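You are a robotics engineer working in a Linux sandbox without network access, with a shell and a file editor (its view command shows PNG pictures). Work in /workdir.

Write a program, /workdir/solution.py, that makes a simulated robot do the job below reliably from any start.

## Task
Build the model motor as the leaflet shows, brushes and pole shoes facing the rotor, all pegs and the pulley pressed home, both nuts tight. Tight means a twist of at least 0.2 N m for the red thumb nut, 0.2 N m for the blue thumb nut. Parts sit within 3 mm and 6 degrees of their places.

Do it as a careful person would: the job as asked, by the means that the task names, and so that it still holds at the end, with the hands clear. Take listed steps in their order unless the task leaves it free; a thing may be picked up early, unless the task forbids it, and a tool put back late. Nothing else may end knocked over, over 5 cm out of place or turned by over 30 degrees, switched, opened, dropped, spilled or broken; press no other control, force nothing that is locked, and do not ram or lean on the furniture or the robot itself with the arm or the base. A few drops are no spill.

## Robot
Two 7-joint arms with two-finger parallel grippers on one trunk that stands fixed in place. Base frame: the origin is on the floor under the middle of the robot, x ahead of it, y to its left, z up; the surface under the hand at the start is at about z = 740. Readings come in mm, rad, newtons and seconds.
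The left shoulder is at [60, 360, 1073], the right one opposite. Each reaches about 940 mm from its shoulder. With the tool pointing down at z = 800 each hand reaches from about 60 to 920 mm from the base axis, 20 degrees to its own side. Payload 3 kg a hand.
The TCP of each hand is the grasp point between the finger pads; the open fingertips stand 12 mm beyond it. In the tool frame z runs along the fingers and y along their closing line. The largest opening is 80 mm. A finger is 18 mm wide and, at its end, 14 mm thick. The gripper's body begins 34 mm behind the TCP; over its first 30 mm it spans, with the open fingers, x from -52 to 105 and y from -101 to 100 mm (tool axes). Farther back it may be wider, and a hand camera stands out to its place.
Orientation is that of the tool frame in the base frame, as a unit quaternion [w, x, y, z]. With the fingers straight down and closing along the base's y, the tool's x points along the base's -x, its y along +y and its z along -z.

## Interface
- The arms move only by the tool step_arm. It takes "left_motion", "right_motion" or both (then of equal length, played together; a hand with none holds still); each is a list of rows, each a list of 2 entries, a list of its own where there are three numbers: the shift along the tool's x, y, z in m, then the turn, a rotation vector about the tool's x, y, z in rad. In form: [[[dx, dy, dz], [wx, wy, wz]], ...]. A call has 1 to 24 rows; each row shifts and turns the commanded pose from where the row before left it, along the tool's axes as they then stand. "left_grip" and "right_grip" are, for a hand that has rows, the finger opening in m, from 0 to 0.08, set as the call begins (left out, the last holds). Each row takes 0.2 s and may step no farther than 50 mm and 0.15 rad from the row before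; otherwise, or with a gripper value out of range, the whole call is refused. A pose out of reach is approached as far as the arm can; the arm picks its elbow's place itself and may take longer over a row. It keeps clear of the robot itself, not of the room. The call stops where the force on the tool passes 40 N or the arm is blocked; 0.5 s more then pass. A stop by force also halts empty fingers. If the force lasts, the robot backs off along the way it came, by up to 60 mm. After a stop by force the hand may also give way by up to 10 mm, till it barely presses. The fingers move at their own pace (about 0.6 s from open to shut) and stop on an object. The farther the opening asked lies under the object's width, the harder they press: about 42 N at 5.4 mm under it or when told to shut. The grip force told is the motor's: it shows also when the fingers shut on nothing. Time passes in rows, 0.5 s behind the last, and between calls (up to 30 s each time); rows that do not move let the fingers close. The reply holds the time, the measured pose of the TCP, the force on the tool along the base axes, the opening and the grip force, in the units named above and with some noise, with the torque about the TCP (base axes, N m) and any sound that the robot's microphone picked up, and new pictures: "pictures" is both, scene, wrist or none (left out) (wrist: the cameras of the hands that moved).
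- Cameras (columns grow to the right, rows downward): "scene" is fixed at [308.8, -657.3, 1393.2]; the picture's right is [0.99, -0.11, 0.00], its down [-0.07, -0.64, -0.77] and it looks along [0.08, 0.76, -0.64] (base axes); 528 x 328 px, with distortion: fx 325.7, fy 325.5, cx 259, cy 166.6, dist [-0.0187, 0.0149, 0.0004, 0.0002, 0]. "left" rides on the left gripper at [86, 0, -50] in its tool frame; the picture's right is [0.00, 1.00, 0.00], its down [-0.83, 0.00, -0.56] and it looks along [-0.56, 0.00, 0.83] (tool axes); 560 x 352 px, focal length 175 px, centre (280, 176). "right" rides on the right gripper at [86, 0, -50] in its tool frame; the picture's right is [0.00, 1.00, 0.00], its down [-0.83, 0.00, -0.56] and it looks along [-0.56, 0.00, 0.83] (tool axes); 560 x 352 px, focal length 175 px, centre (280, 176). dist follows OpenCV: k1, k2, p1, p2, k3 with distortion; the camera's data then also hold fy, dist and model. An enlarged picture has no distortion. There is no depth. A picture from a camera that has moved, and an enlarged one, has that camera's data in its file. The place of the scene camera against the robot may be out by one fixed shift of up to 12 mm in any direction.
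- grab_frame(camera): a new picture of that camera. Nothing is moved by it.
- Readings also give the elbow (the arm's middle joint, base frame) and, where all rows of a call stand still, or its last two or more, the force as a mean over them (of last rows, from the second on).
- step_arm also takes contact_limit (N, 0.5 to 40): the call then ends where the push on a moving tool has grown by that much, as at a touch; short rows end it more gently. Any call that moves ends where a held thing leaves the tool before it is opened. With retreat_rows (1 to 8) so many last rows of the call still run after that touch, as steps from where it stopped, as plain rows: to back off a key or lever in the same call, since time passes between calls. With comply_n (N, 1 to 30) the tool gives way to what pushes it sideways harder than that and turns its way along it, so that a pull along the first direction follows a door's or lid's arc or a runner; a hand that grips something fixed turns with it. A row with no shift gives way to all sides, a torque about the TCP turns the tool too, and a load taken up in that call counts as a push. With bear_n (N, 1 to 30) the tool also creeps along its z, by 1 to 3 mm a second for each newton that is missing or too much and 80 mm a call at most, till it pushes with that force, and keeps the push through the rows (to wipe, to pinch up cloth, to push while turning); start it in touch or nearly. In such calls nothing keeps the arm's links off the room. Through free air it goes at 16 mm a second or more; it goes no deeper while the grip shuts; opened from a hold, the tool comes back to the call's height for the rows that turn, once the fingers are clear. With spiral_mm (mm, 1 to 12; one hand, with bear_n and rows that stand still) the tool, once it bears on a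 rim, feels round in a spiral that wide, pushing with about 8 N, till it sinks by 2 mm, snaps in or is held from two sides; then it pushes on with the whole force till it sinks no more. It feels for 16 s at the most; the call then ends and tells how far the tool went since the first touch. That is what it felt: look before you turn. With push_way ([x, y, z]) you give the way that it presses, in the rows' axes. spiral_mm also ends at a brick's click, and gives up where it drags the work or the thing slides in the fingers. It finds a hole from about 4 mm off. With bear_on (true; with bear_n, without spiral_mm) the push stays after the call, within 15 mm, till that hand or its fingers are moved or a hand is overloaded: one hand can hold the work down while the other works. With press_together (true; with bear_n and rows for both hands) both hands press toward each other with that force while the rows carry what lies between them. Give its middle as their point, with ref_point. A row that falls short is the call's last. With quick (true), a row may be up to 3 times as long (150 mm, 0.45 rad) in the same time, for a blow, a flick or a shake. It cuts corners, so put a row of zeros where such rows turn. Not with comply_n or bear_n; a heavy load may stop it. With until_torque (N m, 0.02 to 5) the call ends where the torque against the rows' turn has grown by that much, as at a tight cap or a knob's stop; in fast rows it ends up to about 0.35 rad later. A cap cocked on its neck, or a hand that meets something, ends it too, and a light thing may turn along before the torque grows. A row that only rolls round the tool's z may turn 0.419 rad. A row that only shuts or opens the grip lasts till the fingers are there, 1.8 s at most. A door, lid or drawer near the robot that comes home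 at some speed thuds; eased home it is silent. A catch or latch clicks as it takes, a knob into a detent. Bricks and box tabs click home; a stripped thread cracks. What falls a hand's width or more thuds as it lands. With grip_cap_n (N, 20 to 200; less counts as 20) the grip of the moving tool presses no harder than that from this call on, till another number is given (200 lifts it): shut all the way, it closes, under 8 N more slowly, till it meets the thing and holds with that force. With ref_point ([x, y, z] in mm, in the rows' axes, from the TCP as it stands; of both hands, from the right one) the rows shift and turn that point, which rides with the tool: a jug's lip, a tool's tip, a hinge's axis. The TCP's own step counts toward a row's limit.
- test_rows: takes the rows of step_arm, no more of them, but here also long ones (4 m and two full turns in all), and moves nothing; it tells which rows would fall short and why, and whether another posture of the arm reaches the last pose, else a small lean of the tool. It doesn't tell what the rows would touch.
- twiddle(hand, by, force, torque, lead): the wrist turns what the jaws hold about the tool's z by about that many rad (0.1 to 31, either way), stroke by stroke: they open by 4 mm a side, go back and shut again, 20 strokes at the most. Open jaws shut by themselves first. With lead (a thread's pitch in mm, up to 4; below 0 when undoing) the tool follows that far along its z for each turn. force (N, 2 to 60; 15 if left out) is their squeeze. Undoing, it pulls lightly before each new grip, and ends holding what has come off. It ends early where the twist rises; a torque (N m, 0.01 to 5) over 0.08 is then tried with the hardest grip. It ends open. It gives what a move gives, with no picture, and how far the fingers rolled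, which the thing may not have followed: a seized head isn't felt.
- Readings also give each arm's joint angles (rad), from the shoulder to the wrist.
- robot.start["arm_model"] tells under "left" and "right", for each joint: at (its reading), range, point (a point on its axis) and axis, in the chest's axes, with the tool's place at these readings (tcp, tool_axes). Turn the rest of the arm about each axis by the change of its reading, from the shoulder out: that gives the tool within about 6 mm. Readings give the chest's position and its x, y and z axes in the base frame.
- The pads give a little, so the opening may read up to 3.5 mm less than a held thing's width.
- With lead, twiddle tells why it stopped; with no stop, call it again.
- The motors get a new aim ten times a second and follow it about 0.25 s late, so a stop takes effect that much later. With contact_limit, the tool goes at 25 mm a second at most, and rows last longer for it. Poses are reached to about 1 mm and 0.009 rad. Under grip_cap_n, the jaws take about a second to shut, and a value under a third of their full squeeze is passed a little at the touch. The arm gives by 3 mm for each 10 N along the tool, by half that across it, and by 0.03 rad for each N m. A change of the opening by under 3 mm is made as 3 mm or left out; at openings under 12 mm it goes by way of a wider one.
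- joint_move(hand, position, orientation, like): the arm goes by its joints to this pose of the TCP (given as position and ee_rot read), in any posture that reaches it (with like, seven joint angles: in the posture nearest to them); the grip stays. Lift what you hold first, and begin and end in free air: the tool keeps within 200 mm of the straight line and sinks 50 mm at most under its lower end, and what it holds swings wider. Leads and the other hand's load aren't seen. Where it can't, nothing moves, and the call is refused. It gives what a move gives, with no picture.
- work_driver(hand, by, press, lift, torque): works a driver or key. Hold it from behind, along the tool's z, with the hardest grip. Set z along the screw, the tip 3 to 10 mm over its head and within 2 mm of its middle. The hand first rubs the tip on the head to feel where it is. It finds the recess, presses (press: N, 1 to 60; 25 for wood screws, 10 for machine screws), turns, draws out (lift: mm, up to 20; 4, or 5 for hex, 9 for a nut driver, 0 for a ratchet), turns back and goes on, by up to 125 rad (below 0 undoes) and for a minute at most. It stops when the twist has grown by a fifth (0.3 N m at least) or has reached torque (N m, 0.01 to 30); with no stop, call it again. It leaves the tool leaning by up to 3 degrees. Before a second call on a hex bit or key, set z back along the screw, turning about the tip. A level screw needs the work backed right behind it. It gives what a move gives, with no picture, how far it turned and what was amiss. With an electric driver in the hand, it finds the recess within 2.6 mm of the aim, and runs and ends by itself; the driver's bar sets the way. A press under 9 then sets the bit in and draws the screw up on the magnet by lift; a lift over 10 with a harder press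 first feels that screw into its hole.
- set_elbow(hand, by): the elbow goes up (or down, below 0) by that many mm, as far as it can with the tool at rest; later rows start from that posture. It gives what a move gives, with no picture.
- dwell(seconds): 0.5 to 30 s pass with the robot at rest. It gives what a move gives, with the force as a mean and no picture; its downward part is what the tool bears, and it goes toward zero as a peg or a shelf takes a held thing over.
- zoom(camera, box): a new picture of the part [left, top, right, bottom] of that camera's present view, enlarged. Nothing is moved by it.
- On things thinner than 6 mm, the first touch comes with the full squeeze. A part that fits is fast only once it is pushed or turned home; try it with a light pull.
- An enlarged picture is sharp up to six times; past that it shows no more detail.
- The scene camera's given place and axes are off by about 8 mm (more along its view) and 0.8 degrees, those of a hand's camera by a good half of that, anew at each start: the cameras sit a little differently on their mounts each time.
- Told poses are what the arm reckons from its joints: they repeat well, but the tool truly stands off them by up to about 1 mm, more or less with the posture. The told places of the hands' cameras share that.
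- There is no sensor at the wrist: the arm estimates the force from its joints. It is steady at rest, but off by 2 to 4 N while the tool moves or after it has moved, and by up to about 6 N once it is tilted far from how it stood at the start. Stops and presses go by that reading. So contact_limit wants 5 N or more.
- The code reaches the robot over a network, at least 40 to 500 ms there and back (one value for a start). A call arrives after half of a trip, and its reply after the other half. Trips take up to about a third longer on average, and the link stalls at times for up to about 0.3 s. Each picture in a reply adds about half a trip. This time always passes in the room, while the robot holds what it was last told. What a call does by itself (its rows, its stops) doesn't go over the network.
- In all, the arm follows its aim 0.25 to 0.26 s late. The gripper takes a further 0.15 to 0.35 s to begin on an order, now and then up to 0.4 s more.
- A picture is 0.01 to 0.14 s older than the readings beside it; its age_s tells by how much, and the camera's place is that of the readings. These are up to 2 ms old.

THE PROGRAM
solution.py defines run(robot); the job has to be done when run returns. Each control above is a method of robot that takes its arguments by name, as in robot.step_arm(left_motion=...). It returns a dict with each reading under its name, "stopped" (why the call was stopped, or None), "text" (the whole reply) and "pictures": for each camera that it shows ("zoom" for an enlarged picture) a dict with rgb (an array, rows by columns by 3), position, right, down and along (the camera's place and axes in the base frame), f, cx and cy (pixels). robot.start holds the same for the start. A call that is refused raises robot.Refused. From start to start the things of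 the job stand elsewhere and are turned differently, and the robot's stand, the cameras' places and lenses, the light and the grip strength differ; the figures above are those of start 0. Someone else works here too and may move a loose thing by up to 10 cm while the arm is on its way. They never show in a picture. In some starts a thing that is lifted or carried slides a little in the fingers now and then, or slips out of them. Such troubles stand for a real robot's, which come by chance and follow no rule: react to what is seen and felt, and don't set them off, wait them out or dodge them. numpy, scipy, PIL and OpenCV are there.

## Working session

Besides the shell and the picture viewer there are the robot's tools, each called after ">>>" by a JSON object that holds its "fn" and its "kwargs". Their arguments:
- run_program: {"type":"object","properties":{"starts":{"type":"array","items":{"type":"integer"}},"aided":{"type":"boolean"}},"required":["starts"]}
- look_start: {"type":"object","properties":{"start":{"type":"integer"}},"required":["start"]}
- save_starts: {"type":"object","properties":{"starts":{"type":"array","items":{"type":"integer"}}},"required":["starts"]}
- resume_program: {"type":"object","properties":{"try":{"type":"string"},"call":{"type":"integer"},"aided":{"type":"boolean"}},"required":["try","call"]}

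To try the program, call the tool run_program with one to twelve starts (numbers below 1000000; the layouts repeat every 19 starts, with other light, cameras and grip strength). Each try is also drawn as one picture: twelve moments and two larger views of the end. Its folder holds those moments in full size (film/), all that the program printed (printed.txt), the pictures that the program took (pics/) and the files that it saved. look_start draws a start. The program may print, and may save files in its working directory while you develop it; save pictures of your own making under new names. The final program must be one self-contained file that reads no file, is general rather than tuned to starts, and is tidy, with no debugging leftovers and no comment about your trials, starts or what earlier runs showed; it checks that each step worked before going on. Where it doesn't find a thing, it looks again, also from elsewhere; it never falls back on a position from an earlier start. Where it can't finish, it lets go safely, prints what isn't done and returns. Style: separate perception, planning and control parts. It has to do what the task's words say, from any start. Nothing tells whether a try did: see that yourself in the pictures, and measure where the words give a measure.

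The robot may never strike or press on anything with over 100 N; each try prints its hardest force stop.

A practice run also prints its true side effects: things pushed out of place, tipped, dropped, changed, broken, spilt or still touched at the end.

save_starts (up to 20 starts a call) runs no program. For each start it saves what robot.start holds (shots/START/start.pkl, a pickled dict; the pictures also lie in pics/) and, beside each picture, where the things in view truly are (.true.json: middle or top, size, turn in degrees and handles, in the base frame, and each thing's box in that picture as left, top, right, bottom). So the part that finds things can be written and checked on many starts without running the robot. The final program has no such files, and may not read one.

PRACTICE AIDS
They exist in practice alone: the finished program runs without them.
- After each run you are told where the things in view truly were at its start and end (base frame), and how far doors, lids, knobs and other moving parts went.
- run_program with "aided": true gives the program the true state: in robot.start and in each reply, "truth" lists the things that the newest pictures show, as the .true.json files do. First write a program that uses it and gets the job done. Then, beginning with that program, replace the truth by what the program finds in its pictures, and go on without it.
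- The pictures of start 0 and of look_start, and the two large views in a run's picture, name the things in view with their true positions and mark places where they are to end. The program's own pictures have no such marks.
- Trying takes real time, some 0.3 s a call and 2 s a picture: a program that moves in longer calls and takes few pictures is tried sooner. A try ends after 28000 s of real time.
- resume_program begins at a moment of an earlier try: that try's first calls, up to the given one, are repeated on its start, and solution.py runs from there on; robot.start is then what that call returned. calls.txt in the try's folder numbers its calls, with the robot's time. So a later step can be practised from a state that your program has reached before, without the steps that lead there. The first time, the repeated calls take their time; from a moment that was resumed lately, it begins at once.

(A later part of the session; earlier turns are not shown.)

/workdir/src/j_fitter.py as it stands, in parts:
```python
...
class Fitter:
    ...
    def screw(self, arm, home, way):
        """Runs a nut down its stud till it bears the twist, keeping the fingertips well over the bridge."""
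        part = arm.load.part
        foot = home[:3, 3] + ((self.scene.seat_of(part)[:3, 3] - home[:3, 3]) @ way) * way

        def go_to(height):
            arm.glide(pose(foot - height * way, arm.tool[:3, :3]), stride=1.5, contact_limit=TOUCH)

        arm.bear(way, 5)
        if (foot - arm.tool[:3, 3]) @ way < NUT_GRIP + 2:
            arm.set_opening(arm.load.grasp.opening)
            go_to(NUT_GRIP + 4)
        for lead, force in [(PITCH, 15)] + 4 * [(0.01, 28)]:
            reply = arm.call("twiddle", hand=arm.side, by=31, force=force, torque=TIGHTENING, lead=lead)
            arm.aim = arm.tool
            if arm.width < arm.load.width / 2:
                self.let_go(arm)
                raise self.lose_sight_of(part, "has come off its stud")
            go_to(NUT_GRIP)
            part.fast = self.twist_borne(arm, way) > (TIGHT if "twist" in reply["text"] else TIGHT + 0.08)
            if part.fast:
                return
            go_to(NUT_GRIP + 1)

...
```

>>> {"fn": "run_program", "kwargs": {"starts": [62,63,64,65,66,67,68,69,70,71]}}

```text
start 62: the program ran to its end; ended at 1513 s after 863 calls; force stops 0; side effects: none; picture: runs/040_start62/film.png
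truly, at the start (base frame, mm): motor rotor middle [409.0, 34.0, 770.0], turned -174.0 degrees; field coil middle [460.0, 227.0, 753.0], turned -59.0 degrees; field coil middle [394.0, -98.0, 753.0], turned -115.0 degrees; steel bridge middle [428.0, 364.0, 745.0], turned -118.0 degrees; black bearing post middle [378.0, 183.0, 747.0], turned 27.0 degrees; white bearing post middle [711.0, 15.0, 747.0], turned -170.0 degrees; black bearing cap middle [430.0, 329.0, 752.0], turned -118.0 degrees; white bearing cap middle [753.0, -227.0, 747.0], turned 106.0 degrees; orange pulley middle [454.0, -169.0, 762.0], turned 155.0 degrees; yellow brush holder middle [650.0, 356.0, 747.0], turned -100.0 degrees; green brush holder middle [695.0, -222.0, 747.0], turned -54.0 degrees; red pole shoe middle [690.0, 207.0, 755.0], turned 12.0 degrees; blue pole shoe middle [565.0, -341.0, 753.0], turned 1.0 degrees; red thumb nut middle [543.0, 378.0, 747.0], turned 12.0 degrees; blue thumb nut middle [373.0, -228.0, 747.0], turned 41.0 degrees; motor parts holder middle [575.0, 255.0, 750.0], turned -90.0 degrees
truly, at the end (base frame, mm): motor rotor middle [550.0, 51.0, 798.0], turned 180.0 degrees; field coil middle [583.0, 39.0, 832.0], turned 139.0 degrees; field coil middle [518.0, 39.0, 832.0], turned -80.0 degrees; steel bridge middle [550.0, 39.0, 851.0], turned -91.0 degrees; black bearing post middle [551.0, 124.0, 775.0], turned 89.0 degrees; white bearing post middle [549.0, -8.0, 776.0], turned 89.0 degrees; black bearing cap middle [551.0, 124.0, 806.0], turned -91.0 degrees; white bearing cap middle [549.0, -8.0, 806.0], turned 89.0 degrees; orange pulley middle [549.0, -32.0, 798.0], turned -180.0 degrees; yellow brush holder middle [523.0, 88.0, 779.0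], turned -91.0 degrees; green brush holder middle [578.0, 87.0, 779.0], turned -91.0 degrees; red pole shoe middle [521.0, 40.0, 807.0], turned -91.0 degrees; blue pole shoe middle [579.0, 39.0, 807.0], turned -91.0 degrees; red thumb nut middle [517.0, 40.0, 863.0], turned -6.0 degrees; blue thumb nut middle [582.0, 39.0, 863.0], turned 33.0 degrees; teal kit box right front ear middle [439.0, -624.0, 741.0], turned to -0.0 degrees (shut 90.0, open 0.0)
truly, parts that move: teal kit box front wall turns from 90 (shut) to 0 (open) degrees: -0 at the start, -0 to -0 on the way, -0 at the end; teal kit box right front ear turns from 90 (shut) to 0 (open) degrees: -0 at the start, -0 to -0 on the way, -0 at the end
574 the blue pole shoe has slipped out of the right hand
863 the motor is built

start 63: the program ran to its end; ended at 1767 s after 872 calls; force stops 0; side effects: none; picture: runs/040_start63/film.png
truly, at the start (base frame, mm): motor rotor middle [389.0, -92.0, 770.0], turned -174.0 degrees; field coil middle [635.0, 238.0, 753.0], turned -167.0 degrees; field coil middle [407.0, -254.0, 753.0], turned 176.0 degrees; steel bridge middle [427.0, 200.0, 745.0], turned 74.0 degrees; black bearing post middle [698.0, 80.0, 747.0], turned -133.0 degrees; white bearing post middle [418.0, -337.0, 747.0], turned -129.0 degrees; black bearing cap middle [555.0, 288.0, 747.0], turned -154.0 degrees; white bearing cap middle [396.0, -425.0, 747.0], turned -68.0 degrees; orange pulley middle [526.0, -422.0, 762.0], turned 162.0 degrees; yellow brush holder middle [376.0, 125.0, 747.0], turned 48.0 degrees; green brush holder middle [565.0, -510.0, 747.0], turned -40.0 degrees; red pole shoe middle [447.0, 294.0, 755.0], turned -101.0 degrees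; blue pole shoe middle [677.0, -159.0, 753.0], turned 38.0 degrees; red thumb nut middle [443.0, 43.0, 747.0], turned 28.0 degrees; blue thumb nut middle [442.0, -519.0, 747.0], turned -12.0 degrees; yellow plug middle [597.0, 472.0, 746.0], turned -90.0 degrees
truly, at the end (base frame, mm): motor rotor middle [550.0, -96.0, 798.0], turned 180.0 degrees; field coil middle [583.0, -107.0, 832.0], turned -33.0 degrees; field coil middle [517.0, -107.0, 832.0], turned -97.0 degrees; steel bridge middle [550.0, -107.0, 851.0], turned 90.0 degrees; black bearing post middle [550.0, -23.0, 775.0], turned 90.0 degrees; white bearing post middle [550.0, -155.0, 776.0], turned 90.0 degrees; black bearing cap middle [550.0, -23.0, 806.0], turned -90.0 degrees; white bearing cap middle [550.0, -155.0, 806.0], turned 90.0 degrees; orange pulley middle [550.0, -179.0, 798.0], turned 180.0 degrees; yellow brush holder middle [523.0, -59.0, 779.0], turned -90.0 degrees; green brush holder middle [578.0, -59.0, 780.0], turned -90.0 degrees; red pole shoe middle [521.0, -107.0, 807.0], turned -90.0 degrees; blue pole shoe middle [579.0, -107.0, 807.0], turned -90.0 degrees; red thumb nut middle [517.0, -107.0, 863.0], turned -171.0 degrees; blue thumb nut middle [583.0, -107.0, 863.0], turned -36.0 degrees; pocket meter middle [535.0, -640.0, 748.0], turned -85.0 degrees
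287 the white cap has moved
872 the motor is built

start 64: the program ran to its end; ended at 1484 s after 898 calls; force stops 1, the hardest at 40 N; side effects: none; picture: runs/040_start64/film.png
truly, at the start (base frame, mm): motor rotor middle [326.0, -43.0, 770.0], turned -167.0 degrees; field coil middle [597.0, 309.0, 753.0], turned -132.0 degrees; field coil middle [313.0, -351.0, 753.0], turned 123.0 degrees; steel bridge middle [303.0, 119.0, 745.0], turned 154.0 degrees; black bearing post middle [450.0, 272.0, 747.0], turned 114.0 degrees; white bearing post middle [472.0, -382.0, 747.0], turned -8.0 degrees; black bearing cap middle [585.0, -6.0, 747.0], turned 176.0 degrees; white bearing cap middle [437.0, -460.0, 747.0], turned -127.0 degrees; orange pulley middle [308.0, -261.0, 762.0], turned -159.0 degrees; yellow brush holder middle [453.0, 76.0, 747.0], turned -111.0 degrees; green brush holder middle [512.0, -370.0, 747.0], turned 151.0 degrees; red pole shoe middle [570.0, 90.0, 755.0], turned -82.0 degrees; blue pole shoe middle [596.0, -320.0, 753.0], turned 22.0 degrees; red thumb nut middle [296.0, 298.0, 747.0], turned 164.0 degrees; blue thumb nut middle [603.0, -74.0, 747.0], turned -136.0 degrees; motor parts holder middle [475.0, -255.0, 750.0], turned -90.0 degrees
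truly, at the end (base frame, mm): motor rotor middle [450.0, -46.0, 798.0], turned 180.0 degrees; field coil middle [483.0, -57.0, 832.0], turned 112.0 degrees; field coil middle [418.0, -57.0, 832.0], turned -80.0 degrees; steel bridge middle [451.0, -57.0, 851.0], turned -89.0 degrees; black bearing post middle [450.0, 27.0, 775.0], turned 90.0 degrees; white bearing post middle [450.0, -105.0, 775.0], turned 90.0 degrees; black bearing cap middle [450.0, 27.0, 806.0], turned -90.0 degrees; white bearing cap middle [450.0, -105.0, 806.0], turned 90.0 degrees; orange pulley middle [450.0, -129.0, 798.0], turned 0.0 degrees; yellow brush holder middle [423.0, -9.0, 779.0], turned -90.0 degrees; green brush holder middle [478.0, -9.0, 779.0], turned -90.0 degrees; red pole shoe middle [421.0, -57.0, 807.0], turned -90.0 degrees; blue pole shoe middle [479.0, -57.0, 807.0], turned -90.0 degrees; red thumb nut middle [417.0, -57.0, 863.0], turned 67.0 degrees; blue thumb nut middle [483.0, -57.0, 863.0], turned -180.0 degrees; pocket meter middle [435.0, -590.0, 748.0], turned -85.0 degrees
113 the black post has moved
898 the motor is built

start 65: the program ran to its end; ended at 1438 s after 853 calls; force stops 0; side effects: none; picture: runs/040_start65/film.png
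truly, at the start (base frame, mm): motor rotor middle [278.0, -150.0, 770.0], turned -179.0 degrees; field coil middle [579.0, -34.0, 753.0], turned -16.0 degrees; field coil middle [598.0, -168.0, 753.0], turned -98.0 degrees; steel bridge middle [522.0, 310.0, 745.0], turned -117.0 degrees; black bearing post middle [585.0, 111.0, 747.0], turned 91.0 degrees; white bearing post middle [596.0, -310.0, 747.0], turned 47.0 degrees; black bearing cap middle [305.0, 204.0, 747.0], turned 164.0 degrees; white bearing cap middle [345.0, -216.0, 747.0], turned -79.0 degrees; orange pulley middle [301.0, -439.0, 762.0], turned -154.0 degrees; yellow brush holder middle [459.0, 220.0, 747.0], turned -2.0 degrees; green brush holder middle [349.0, -354.0, 747.0], turned 43.0 degrees; red pole shoe middle [314.0, 48.0, 755.0], turned -33.0 degrees; blue pole shoe middle [401.0, -522.0, 753.0], turned 64.0 degrees; red thumb nut middle [274.0, 155.0, 747.0], turned 3.0 degrees; blue thumb nut middle [412.0, -437.0, 747.0], turned 176.0 degrees; motor leaflet middle [757.0, -91.0, 873.0], turned -86.0 degrees
truly, at the end (base frame, mm): motor rotor middle [450.0, -99.0, 798.0], turned 0.0 degrees; field coil middle [483.0, -110.0, 832.0], turned -180.0 degrees; field coil middle [417.0, -110.0, 832.0], turned 109.0 degrees; steel bridge middle [451.0, -110.0, 851.0], turned -90.0 degrees; black bearing post middle [450.0, -26.0, 775.0], turned 90.0 degrees; white bearing post middle [450.0, -158.0, 775.0], turned -90.0 degrees; black bearing cap middle [450.0, -26.0, 806.0], turned -90.0 degrees; white bearing cap middle [450.0, -158.0, 806.0], turned 90.0 degrees; orange pulley middle [450.0, -181.0, 798.0], turned 180.0 degrees; yellow brush holder middle [422.0, -62.0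, 779.0], turned -90.0 degrees; green brush holder middle [478.0, -62.0, 779.0], turned -90.0 degrees; red pole shoe middle [421.0, -110.0, 807.0], turned -90.0 degrees; blue pole shoe middle [479.0, -110.0, 807.0], turned -90.0 degrees; red thumb nut middle [417.0, -110.0, 863.0], turned 159.0 degrees; blue thumb nut middle [483.0, -110.0, 863.0], turned 166.0 degrees; pocket meter middle [435.0, -640.0, 748.0], turned -85.0 degrees
853 the motor is built

start 66: the program ran to its end; ended at 1569 s after 936 calls; force stops 0; side effects: none; picture: runs/040_start66/film.png
truly, at the start (base frame, mm): motor rotor middle [300.0, -124.0, 770.0], turned 170.0 degrees; field coil middle [583.0, -223.0, 753.0], turned -54.0 degrees; field coil middle [279.0, -319.0, 753.0], turned 73.0 degrees; steel bridge middle [648.0, 146.0, 745.0], turned -18.0 degrees; black bearing post middle [441.0, -28.0, 747.0], turned 0.0 degrees; white bearing post middle [266.0, -420.0, 747.0], turned 113.0 degrees; black bearing cap middle [628.0, 131.0, 757.0], turned 162.0 degrees; white bearing cap middle [376.0, -563.0, 747.0], turned 47.0 degrees; orange pulley middle [536.0, -480.0, 762.0], turned 169.0 degrees; yellow brush holder middle [342.0, 87.0, 747.0], turned -44.0 degrees; green brush holder middle [316.0, -480.0, 747.0], turned -166.0 degrees; red pole shoe middle [341.0, -317.0, 755.0], turned 3.0 degrees; blue pole shoe middle [569.0, -47.0, 753.0], turned -170.0 degrees; red thumb nut middle [276.0, 24.0, 747.0], turned 65.0 degrees; blue thumb nut middle [465.0, -537.0, 747.0], turned 154.0 degrees; motor base middle [450.0, -150.0, 751.0], turned -90.0 degrees
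truly, at the end (base frame, mm): motor rotor middle [450.0, -145.0, 798.0], turned 0.0 degrees; field coil middle [483.0, -155.0, 832.0], turned -42.0 degrees; field coil middle [417.0, -156.0, 832.0], turned -133.0 degrees; steel bridge middle [450.0, -156.0, 851.0], turned -90.0 degrees; black bearing post middle [450.0, -72.0, 775.0], turned 90.0 degrees; white bearing post middle [450.0, -204.0, 775.0], turned -90.0 degrees; black bearing cap middle [450.0, -72.0, 806.0], turned -90.0 degrees; white bearing cap middle [450.0, -204.0, 806.0], turned 90.0 degrees; orange pulley middle [449.0, -228.0, 798.0], turned 0.0 degrees; yellow brush holder middle [423.0, -108.0, 779.0], turned -90.0 degrees; green brush holder middle [478.0, -108.0, 779.0], turned -90.0 degrees; red pole shoe middle [421.0, -156.0, 807.0], turned -90.0 degrees; blue pole shoe middle [479.0, -156.0, 807.0], turned -90.0 degrees; red thumb nut middle [417.0, -156.0, 863.0], turned -139.0 degrees; blue thumb nut middle [483.0, -156.0, 863.0], turned 129.0 degrees; pocket meter middle [435.0, -690.0, 748.0], turned -85.0 degrees
412 the pulley has to be taken afresh
936 the motor is built

start 67: the program ran to its end; ended at 1616 s after 952 calls; force stops 1, the hardest at 40 N; side effects: none; picture: runs/040_start67/film.png
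truly, at the start (base frame, mm): motor rotor middle [317.0, -111.0, 770.0], turned 176.0 degrees; field coil middle [357.0, 148.0, 753.0], turned 3.0 degrees; field coil middle [361.0, -297.0, 753.0], turned 22.0 degrees; steel bridge middle [293.0, 121.0, 745.0], turned 1.0 degrees; black bearing post middle [433.0, 251.0, 747.0], turned -91.0 degrees; white bearing post middle [573.0, -232.0, 747.0], turned -120.0 degrees; black bearing cap middle [571.0, -39.0, 747.0], turned -80.0 degrees; white bearing cap middle [517.0, -415.0, 747.0], turned 7.0 degrees; orange pulley middle [454.0, -446.0, 762.0], turned -172.0 degrees; yellow brush holder middle [280.0, 25.0, 747.0], turned 169.0 degrees; green brush holder middle [347.0, -527.0, 747.0], turned 51.0 degrees; red pole shoe middle [576.0, 48.0, 755.0], turned 162.0 degrees; blue pole shoe middle [597.0, -123.0, 753.0], turned -63.0 degrees; red thumb nut middle [533.0, 233.0, 747.0], turned 82.0 degrees; blue thumb nut middle [577.0, -432.0, 747.0], turned -150.0 degrees; motor leaflet middle [755.0, -207.0, 873.0], turned -96.0 degrees
truly, at the end (base frame, mm): motor rotor middle [450.0, -97.0, 798.0], turned 180.0 degrees; field coil middle [418.0, -108.0, 832.0], turned -150.0 degrees; field coil middle [484.0, -108.0, 832.0], turned -148.0 degrees; steel bridge middle [451.0, -108.0, 851.0], turned 90.0 degrees; black bearing post middle [450.0, -24.0, 775.0], turned 90.0 degrees; white bearing post middle [450.0, -156.0, 775.0], turned 90.0 degrees; black bearing cap middle [450.0, -24.0, 806.0], turned -90.0 degrees; white bearing cap middle [450.0, -156.0, 806.0], turned 90.0 degrees; orange pulley middle [450.0, -179.0, 798.0], turned 180.0 degrees; yellow brush holder middle [422.0, -60.0,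 779.0], turned -90.0 degrees; green brush holder middle [478.0, -60.0, 779.0], turned -90.0 degrees; red pole shoe middle [421.0, -108.0, 806.0], turned -90.0 degrees; blue pole shoe middle [479.0, -108.0, 807.0], turned -90.0 degrees; red thumb nut middle [417.0, -108.0, 863.0], turned 56.0 degrees; blue thumb nut middle [483.0, -108.0, 863.0], turned -177.0 degrees; pocket meter middle [435.0, -640.0, 748.0], turned -85.0 degrees
524 the green brush holder has to be taken afresh
952 the motor is built

start 68: the program ran to its end; ended at 1136 s after 853 calls; force stops 2, the hardest at 46 N; side effects: none; picture: runs/040_start68/film.png
truly, at the start (base frame, mm): motor rotor middle [385.0, 40.0, 770.0], turned -177.0 degrees; field coil middle [387.0, 286.0, 753.0], turned 64.0 degrees; field coil middle [462.0, -95.0, 753.0], turned -165.0 degrees; steel bridge middle [470.0, 381.0, 745.0], turned 91.0 degrees; black bearing post middle [652.0, 387.0, 747.0], turned 105.0 degrees; white bearing post middle [405.0, -206.0, 747.0], turned -9.0 degrees; black bearing cap middle [695.0, 181.0, 747.0], turned -11.0 degrees; white bearing cap middle [439.0, -349.0, 747.0], turned -106.0 degrees; orange pulley middle [427.0, -280.0, 762.0], turned -144.0 degrees; yellow brush holder middle [680.0, 271.0, 747.0], turned -104.0 degrees; green brush holder middle [548.0, -257.0, 747.0], turned -83.0 degrees; red pole shoe middle [452.0, 256.0, 755.0], turned -2.0 degrees; blue pole shoe middle [629.0, -372.0, 753.0], turned -36.0 degrees; red thumb nut middle [657.0, 17.0, 747.0], turned 3.0 degrees; blue thumb nut middle [530.0, -315.0, 747.0], turned 74.0 degrees; motor parts holder middle [575.0, -155.0, 750.0], turned -90.0 degrees
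truly, at the end (base frame, mm): motor rotor middle [550.0, 50.0, 798.0], turned 180.0 degrees; field coil middle [387.0, 286.0, 753.0], turned 64.0 degrees; field coil middle [462.0, -95.0, 753.0], turned -165.0 degrees; steel bridge middle [470.0, 381.0, 745.0], turned 91.0 degrees; black bearing post middle [550.0, 124.0, 776.0], turned 90.0 degrees; white bearing post middle [550.0, -8.0, 775.0], turned 90.0 degrees; black bearing cap middle [550.0, 124.0, 806.0], turned -90.0 degrees; white bearing cap middle [470.0, -321.0, 752.0], turned 63.0 degrees; orange pulley middle [427.0, -280.0, 762.0], turned -144.0 degrees; yellow brush holder middle [680.0, 271.0, 747.0], turned -104.0 degrees; green brush holder middle [548.0, -257.0, 747.0], turned -83.0 degrees; red pole shoe middle [452.0, 256.0, 755.0], turned -2.0 degrees; blue pole shoe middle [629.0, -372.0, 753.0], turned -36.0 degrees; red thumb nut middle [657.0, 17.0, 747.0], turned 3.0 degrees; blue thumb nut middle [530.0, -315.0, 747.0], turned 74.0 degrees; teal kit box right front ear middle [439.0, -624.0, 741.0], turned to -0.0 degrees (shut 90.0, open 0.0)
truly, parts that move: teal kit box right front ear turns from 90 (shut) to 0 (open) degrees: -0 at the start, -0 to -0 on the way, -0 at the end; teal kit box left front ear turns from 90 (shut) to 0 (open) degrees: -0 at the start, -0 to -0 on the way, -0 at the end
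283 the black cap has moved
372 the white cap has slipped out of the right hand
468 the white cap was not found
853 not done: white cap, pulley, yellow brush holder, green brus

start 69: the program ran to its end; ended at 1569 s after 911 calls; force stops 1, the hardest at 40 N; side effects: none; picture: runs/040_start69/film.png
truly, at the start (base frame, mm): motor rotor middle [309.0, -22.0, 770.0], turned -168.0 degrees; field coil middle [544.0, 278.0, 753.0], turned -125.0 degrees; field coil middle [462.0, -376.0, 753.0], turned 110.0 degrees; steel bridge middle [562.0, -17.0, 745.0], turned -162.0 degrees; black bearing post middle [311.0, 319.0, 747.0], turned 55.0 degrees; white bearing post middle [651.0, -344.0, 747.0], turned 145.0 degrees; black bearing cap middle [368.0, 166.0, 747.0], turned -18.0 degrees; white bearing cap middle [576.0, -118.0, 747.0], turned -130.0 degrees; orange pulley middle [358.0, -409.0, 762.0], turned -174.0 degrees; yellow brush holder middle [432.0, 276.0, 747.0], turned 5.0 degrees; green brush holder middle [306.0, -280.0, 747.0], turned 8.0 degrees; red pole shoe middle [297.0, 188.0, 755.0], turned 72.0 degrees; blue pole shoe middle [555.0, -467.0, 753.0], turned -114.0 degrees; red thumb nut middle [595.0, 153.0, 747.0], turned 136.0 degrees; blue thumb nut middle [601.0, -251.0, 747.0], turned 133.0 degrees; motor parts holder middle [475.0, -255.0, 750.0], turned -90.0 degrees
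truly, at the end (base frame, mm): motor rotor middle [450.0, -49.0, 798.0], turned 180.0 degrees; field coil middle [417.0, -60.0, 832.0], turned 86.0 degrees; field coil middle [483.0, -60.0, 832.0], turned -166.0 degrees; steel bridge middle [450.0, -61.0, 851.0], turned 90.0 degrees; black bearing post middle [450.0, 24.0, 775.0], turned 90.0 degrees; white bearing post middle [450.0, -108.0, 775.0], turned -90.0 degrees; black bearing cap middle [450.0, 24.0, 806.0], turned -90.0 degrees; white bearing cap middle [450.0, -108.0, 806.0], turned 90.0 degrees; orange pulley middle [450.0, -131.0, 798.0], turned 0.0 degrees; yellow brush holder middle [423.0, -12.0, 779.0], turned -90.0 degrees; green brush holder middle [478.0, -12.0, 779.0], turned -90.0 degrees; red pole shoe middle [421.0, -60.0, 807.0], turned -90.0 degrees; blue pole shoe middle [479.0, -60.0, 807.0], turned -90.0 degrees; red thumb nut middle [417.0, -60.0, 863.0], turned 115.0 degrees; blue thumb nut middle [483.0, -60.0, 863.0], turned 108.0 degrees; pocket meter middle [435.0, -590.0, 748.0], turned -85.0 degrees
712 the second coil has slipped out of the left hand
911 the motor is built

start 70: the program ran to its end; ended at 1846 s after 926 calls; force stops 0; side effects: none; picture: runs/040_start70/film.png
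truly, at the start (base frame, mm): motor rotor middle [311.0, -63.0, 770.0], turned -162.0 degrees; field coil middle [340.0, 67.0, 753.0], turned 96.0 degrees; field coil middle [553.0, 1.0, 753.0], turned 99.0 degrees; steel bridge middle [413.0, 322.0, 745.0], turned 175.0 degrees; black bearing post middle [516.0, 319.0, 747.0], turned 175.0 degrees; white bearing post middle [583.0, -239.0, 747.0], turned -85.0 degrees; black bearing cap middle [327.0, 291.0, 747.0], turned 9.0 degrees; white bearing cap middle [289.0, -300.0, 747.0], turned -66.0 degrees; orange pulley middle [357.0, -393.0, 762.0], turned -175.0 degrees; yellow brush holder middle [295.0, 161.0, 747.0], turned -75.0 degrees; green brush holder middle [588.0, -158.0, 747.0], turned 23.0 degrees; red pole shoe middle [467.0, 60.0, 772.0], turned 0.0 degrees; blue pole shoe middle [530.0, -394.0, 753.0], turned -160.0 degrees; red thumb nut middle [669.0, 167.0, 747.0], turned 70.0 degrees; blue thumb nut middle [302.0, -238.0, 747.0], turned 24.0 degrees; motor parts holder middle [442.0, 169.0, 750.0], turned -91.0 degrees
truly, at the end (base frame, mm): motor rotor middle [450.0, -48.0, 798.0], turned 180.0 degrees; field coil middle [483.0, -60.0, 832.0], turned 46.0 degrees; field coil middle [418.0, -60.0, 832.0], turned -170.0 degrees; steel bridge middle [450.0, -60.0, 851.0], turned -89.0 degrees; black bearing post middle [450.0, 24.0, 775.0], turned 90.0 degrees; white bearing post middle [450.0, -108.0, 775.0], turned -90.0 degrees; black bearing cap middle [450.0, 24.0, 806.0], turned -90.0 degrees; white bearing cap middle [450.0, -108.0, 806.0], turned 90.0 degrees; orange pulley middle [450.0, -131.0, 798.0], turned 0.0 degrees; yellow brush holder middle [422.0, -12.0, 779.0],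 turned -90.0 degrees; green brush holder middle [478.0, -12.0, 779.0], turned -90.0 degrees; red pole shoe middle [421.0, -60.0, 807.0], turned -90.0 degrees; blue pole shoe middle [479.0, -60.0, 806.0], turned -90.0 degrees; red thumb nut middle [417.0, -60.0, 863.0], turned 37.0 degrees; blue thumb nut middle [483.0, -60.0, 863.0], turned -69.0 degrees; pocket meter middle [435.0, -590.0, 748.0], turned -85.0 degrees
184 the white post is not where it was seen
529 the green brush holder has moved
926 the motor is built

start 71: the program ran to its end; ended at 1433 s after 866 calls; force stops 0; side effects: none; picture: runs/040_start71/film.png
truly, at the start (base frame, mm): motor rotor middle [374.0, -114.0, 770.0], turned -177.0 degrees; field coil middle [347.0, 199.0, 753.0], turned 11.0 degrees; field coil middle [637.0, -169.0, 753.0], turned 67.0 degrees; steel bridge middle [447.0, 209.0, 745.0], turned -88.0 degrees; black bearing post middle [607.0, 216.0, 747.0], turned 58.0 degrees; white bearing post middle [486.0, -218.0, 756.0], turned -90.0 degrees; black bearing cap middle [647.0, 60.0, 747.0], turned 45.0 degrees; white bearing cap middle [644.0, -66.0, 747.0], turned 135.0 degrees; orange pulley middle [551.0, -445.0, 762.0], turned 167.0 degrees; yellow brush holder middle [350.0, 324.0, 747.0], turned 71.0 degrees; green brush holder middle [381.0, -269.0, 747.0], turned 98.0 degrees; red pole shoe middle [589.0, 326.0, 755.0], turned -65.0 degrees; blue pole shoe middle [612.0, -240.0, 753.0], turned 32.0 degrees; red thumb nut middle [347.0, 28.0, 747.0], turned 95.0 degrees; blue thumb nut middle [303.0, -118.0, 747.0], turned 11.0 degrees; motor parts holder middle [525.0, -305.0, 750.0], turned -90.0 degrees
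truly, at the end (base frame, mm): motor rotor middle [500.0, -95.0, 798.0], turned 180.0 degrees; field coil middle [533.0, -107.0, 832.0], turned -168.0 degrees; field coil middle [467.0, -106.0, 832.0], turned 99.0 degrees; steel bridge middle [500.0, -107.0, 851.0], turned 89.0 degrees; black bearing post middle [501.0, -22.0, 775.0], turned 90.0 degrees; white bearing post middle [500.0, -154.0, 775.0], turned -90.0 degrees; black bearing cap middle [500.0, -22.0, 806.0], turned -90.0 degrees; white bearing cap middle [500.0, -154.0, 806.0], turned 90.0 degrees; orange pulley middle [500.0, -178.0, 798.0], turned 180.0 degrees; yellow brush holder middle [473.0, -58.0, 779.0], turned -90.0 degrees; green brush holder middle [528.0, -59.0, 779.0], turned -90.0 degrees; red pole shoe middle [471.0, -106.0, 807.0], turned -90.0 degrees; blue pole shoe middle [529.0, -107.0, 807.0], turned -90.0 degrees; red thumb nut middle [467.0, -106.0, 863.0], turned 76.0 degrees; blue thumb nut middle [533.0, -107.0, 863.0], turned -3.0 degrees; pocket meter middle [485.0, -640.0, 748.0], turned -85.0 degrees
147 the white post is not where it was seen
392 the yellow brush holder has moved
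663 the second coil has slipped out of the right hand
866 the motor is built
```

```bash
cd /workdir/runs; awk '/^== 4 /{f=1} f' 040_start68/log.txt | head -75 | cut -c1-170; for r in 040_*; do echo -n "$r: "; awk '/^== 13/{f=1} f' $r/log.txt | grep -E 'twid|  twist|  seat|^== 14|TOUCH|spiral' | sed -E 's/.*twid .*\[ *[-0-9.]+ +[-0-9.]+ +([0-9.]+) *\] F.* w [0-9.]+ (the twist)?.*rolled: ([0-9.]+).*/T\3@\1\2/; s/the twist/!/; s/  twist ([-0-9.]+).*/(\1)/; s/  seat [0-9]+ proud=([-0-9.None]+) sup ([0-9.]+).*/P\1,\2/; s/^== 14.*/|/; s/.*spiral.*/SPIRAL/; s/.*contact_limi=([0-9]).*\[ *[-0-9.]+ +[-0-9.]+ +([0-9.]+) *\] F.*TOUCH.*/t\2/' | tr '\n' ' '; echo; done
```

```text
== 4 white cap call 357
  picking white cap 1s r w14.5 tcp[10. -0.  8.] tilt0 str0.1 at[ 440. -344.  757.]
 358 510.5 join r  [ 439.8 -344.1  842.5] F [-1.  -0.7 -1. ] w 22.1 
 359 511.4 step r right_grip=0.022 [ 439.9 -343.9  842.5] F [-1.1 -0.7 -0.9] w 22.1 
  look 361 True sup 0.80/118 [0.1 0.2 0. ][-0.1  0.1 -0.5]
 362 514.0 step r  [ 440.9 -344.3  796.7] F [-0.8  0.2  1.1] w 22.1 
  look 364 True sup 0.78/113 [-0.1 -0.1  0.2][-0.1  0.2 -0.4]
 365 517.8 step r contact_limi=7.0 [ 440.9 -343.7  757.5] F [-2.2  0.4  0.2] w 22.1 
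 366 518.8 step r right_grip=0.0 [ 440.9 -343.7  757.5] F [-1.9  0.5  0.2] w 13.9 
 367 520.2 step r contact_limi=16 [ 441.2 -343.8  769.9] F [-2.7 -0.7  0.1] w 13.9 
 368 521.8 step r  [ 440.9 -343.7  802.3] F [-1.1  0.3  0.2] w 13.9 
  load 370 slid=False sup 0.89/69 [-0.1 -0.  -0.2][-0.1 -0.   0. ]
  placing white cap 0s None
  handover white cap 1s ['r w14.5 tcp[10.  0.  8.] tilt63 str0.0 at[ 502. -127.  874.]', 'l w47.5 tcp[-2.  0. 11.] tilt63 str0.0 at[ 501. -115.  871.]']
 371 524.7 step r  [ 440.9 -343.6  832.2] F [-2.1 -0.1  0.2] w 13.9 
 372 526.1 join r  [ 442.2 -341.7  830.7] F [-1.7  0.1  0.8] w 0.0 stopped: the held thing left the tool; the commanded pose is now the measured one
!! the white cap has slipped out of the right hand
 373 528.3 join r  [ 478.1 -256.1 1002.9] F [-2.2  1.5  1.8] w 0.0 
 380 532.8 join r  [ 528.2 -434.7 1002.1] F [-3.2  1.5  0.3] w 0.0 
  find white cap 0.45 (array([ 469., -325.,  747.]), array([ 1., -0., -0.]))
  find white cap 0.45 (array([ 469., -325.,  747.]), array([ 1., -0., -0.]))
 387 548.9 join r  [ 478.2 -332.   844.2] F [-2.6  0.5  1.8] w 0.0 
 390 552.1 join r  [ 478.1 -317.7  843.7] F [-1.2  0.3  0.7] w 0.0 
  find white cap 0.45 (array([ 469., -325.,  747.]), array([ 1., -0., -0.]))
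 393 560.8 join r  [ 478.1 -331.6  843.7] F [-1.8  0.4  0.8] w 0.0 
 396 564.0 join r  [ 477.6 -318.1  843.8] F [-1.9 -0.5 -0.3] w 0.0 
 399 567.7 join r  [ 449.8 -640.5 1010.3] F [-1.5 -0.6  0.9] w 0.0 
 400 570.3 join l  [ 687.7  409.6 1011.8] F [ 0.9  0.7 -0.2] w 55.8 
 407 575.0 join l  [ 457.3  409.9 1012.6] F [1.8 0.  1.6] w 55.8 
 414 579.1 join l  [ 457.5   89.7 1012.1] F [1.6 1.  0.4] w 55.8 
 421 584.0 join l  [ 687.7   90.1 1012.1] F [0.5 0.1 1.1] w 55.8 
 428 589.3 join l  [ 450.1  639.8 1010.1] F [ 0.8  0.  -0.1] w 55.8 
 429 592.1 join r  [ 687.5 -549.6 1012.4] F [-2.2  0.   0.8] w 0.0 
 436 596.9 join r  [ 456.5 -550.  1012. ] F [-2.8 -0.1  0.5] w 0.0 
 443 601.0 join r  [ 457.2 -229.7 1012.4] F [-2.   0.4  0.1] w 0.0 
 450 605.7 join r  [ 687.  -230.3 1012.9] F [-1.5  0.3  1.5] w 0.0 
  find white cap 0.44 (array([ 468., -325.,  747.]), array([1., 0., 0.]))
  find white cap 0.44 (array([ 468., -325.,  747.]), array([1., 0., 0.]))
 457 627.9 join r  [ 477.7 -331.7  844.4] F [-1.1  0.5  0.5] w 0.0 
 460 631.1 join r  [ 477.8 -318.4  843.8] F [-0.6 -0.8 -0.7] w 0.0 
  find white cap 0.44 (array([ 468., -325.,  747.]), array([1., 0., 0.]))
 463 642.2 join r  [ 477.7 -331.2  843.8] F [-1.7  0.3  0.6] w 0.0 
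 466 645.4 join r  [ 477.5 -318.6  843.7] F [-1.9 -0.3  1.1] w 0.0 
!! the white cap was not found
 469 648.4 join r  [ 478.  -255.7 1002.9] F [-2.3  0.5 -0.1] w 0.0 
 476 652.9 join r  [ 528.1 -435.  1002.9] F [-2.1  0.   0.2] w 0.0 
  find white cap 0.46 (array([ 571., -485.,  747.]), array([1., 0., 0.]))
  find white cap 0.46 (array([ 571., -485.,  747.]), array([1., 0., 0.]))
 483 667.4 join r  [ 581.1 -491.1  843.9] F [-2.  -0.3  1.6] w 0.0 
 486 671.5 join r  [ 581.2 -478.2  844.1] F [-0.8 -0.3  0.2] w 0.0 
  find white cap 0.46 (array([ 468., -325.,  747.]), array([ 1., -0., -0.]))
 489 680.7 join r  [ 478.  -331.5  843.7] F [-2.3  0.2  0.7] w 0.0 
 492 683.9 join r  [ 478.5 -318.1  843.8] F [-1.8 -1.1  0.4] w 0.0 
 495 688.1 join r  [ 451.1 -638.7 1010.1] F [-1.4 -1.3  0.6] w 0.0 
 496 691.9 join l  [ 708.6  528.5 1042.1] F [1.4 1.4 0.5] w 55.8 
 503 697.3 join l  [ 517.7  539.8 1042. ] F [0.  0.2 0.1] w 55.8 
 510 701.4 join l  [ 517.5  218.5 1042.2] F [0.3 0.7 1.2] w 55.8 
 517 707.0 join l  [ 747.9  220.1 1042.7] F [1.7 0.8 2.3] w 55.8 
 524 713.0 join l  [ 450.5  639.9 1009.8] F [ 1.4  0.6 -1.8] w 55.8 
 525 717.2 join r  [ 747.4 -420.4 1043. ] F [-2.8  0.4 -0.8] w 0.0 
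 532 723.1 join r  [ 517.8 -420.  1042.5] F [-1.8  0.4  1.8] w 0.0 
 539 727.9 join r  [ 518.  -100.9 1042.2] F [-2.3  1.2  0.1] w 0.0 
 546 733.5 join r  [ 710.  -115.5 1042.8] F [-2.1 -0.9  0.3] w 0.0 
  find white cap 0.42 (array([ 468., -325.,  747.]), array([1., 0., 0.]))
  find white cap 0.42 (array([ 468., -325.,  747.]), array([1., 0., 0.]))
 553 757.8 join r  [ 477.4 -331.8  844.3] F [-1.3  0.8  1.5] w 0.0 
 556 761.0 join r  [ 477.6 -318.2  844.4] F [-2.1 -0.2  0.1] w 0.0 
  find white cap 0.42 (array([ 468., -325.,  747.]), array([1., 0., 0.]))
 559 772.8 join r  [ 477.6 -332.1  844. ] F [-2.2  0.1  0.6] w 0.0 
 562 776.0 join r  [ 477.3 -318.1  844. ] F [-2.5 -0.5  0.1] w 0.0 
!! the white cap was not found
 565 779.0 join r  [ 477.1 -255.5 1002.1] F [-2.3  0.4  0.2] w 0.0 
 572 783.6 join r  [ 527.9 -435.1 1002.3] F [-1.5 -0.1  0.9] w 0.0 
  find white cap 0.46 (array([ 468., -325.,  747.]), array([ 1., -0., -0.]))
  find white cap 0.46 (array([ 468., -325.,  747.]), array([ 1., -0., -0.]))
040_start62: t875.4 T20.246@873.6 (0.04) T15.533@871.1 (-0.03) T1.868@873.4! (0.4) P0.36,0.80 | t877.7 SPIRAL T17.279@872.6 (0.01) T15.533@871.6 (-0.09) T4.102@872.8! (0.33) P0.27,0.74 
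040_start63: t874.9 T17.104@872.8 (0.07) T15.708@870.3 (-0.09) T4.817@871.9! (0.34) P0.43,0.70 | t875.5 T17.628@874.7 (0.02) T15.533@872.1 (0.06) T4.363@873.1! (0.41) P-0.68,0.65 
040_start64: t877.8 T19.897@872.3 (-0.08) T15.533@871.2 (0.07) T2.251@872.7! (0.37) P0.23,0.69 | t874.3 T16.93@872.1 (0.01) T15.533@871.7 (0.02) T4.817@872.9! (0.36) P-0.64,0.75 
040_start65: t876. T19.897@873.2 (0.02) T15.533@870.7 (0.03) T2.356@871.2! (0.4) P0.23,0.67 | t877.3 T16.93@872.9 (0.01) T15.533@870.3 (-0.18) T4.817@872.! (0.36) P-0.8,0.72 
040_start66: t875.2 T17.279@874.3 (-0.04) T15.708@871.4 (-0.0) T4.817@872.5! (0.46) P0.85,0.78 | t875.7 T16.93@872.8 (-0.04) T15.533@871.5 (-0.09) T5.428@873.4! (0.4) P-0.51,0.76 
040_start67: t875.5 T17.453@873.3 (0.08) T15.533@871.1 (-0.29) T4.363@872.2! (0.39) P0.15,0.81 | t878. T16.93@876.6 (0.01) T15.533@872.4 (0.0) T8.186@873.9 (0.4) P-0.11,0.65 
040_start68: 
040_start69: t875.5 T20.595@871.4 (-0.01) T15.533@871.2 (0.0) T1.484@873.3! (0.24) P0.99,0.74 | t875.7 T16.93@872.7 (0.04) T15.533@871.5 (0.02) T4.817@872.1! (0.36) P-0.58,0.72 
040_start70: t875.4 T20.595@873.1 (0.02) T15.533@871.2 (-0.02) T1.466@873.2! (0.35) P0.4,0.72 | t875.4 T20.595@873.5 (0.02) T15.533@870.8 (-0.05) T1.518@872.! (0.41) P-0.6,0.74 
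040_start71: t874.8 T20.42@872.1 (0.01) T15.533@872. (-0.04) T1.518@872.7! (0.41) P0.37,0.76 | t875.3 T17.628@871.5 (0.11) T15.533@871.3 (0.01) T4.363@873.! (0.39) P0.17,0.76 
```

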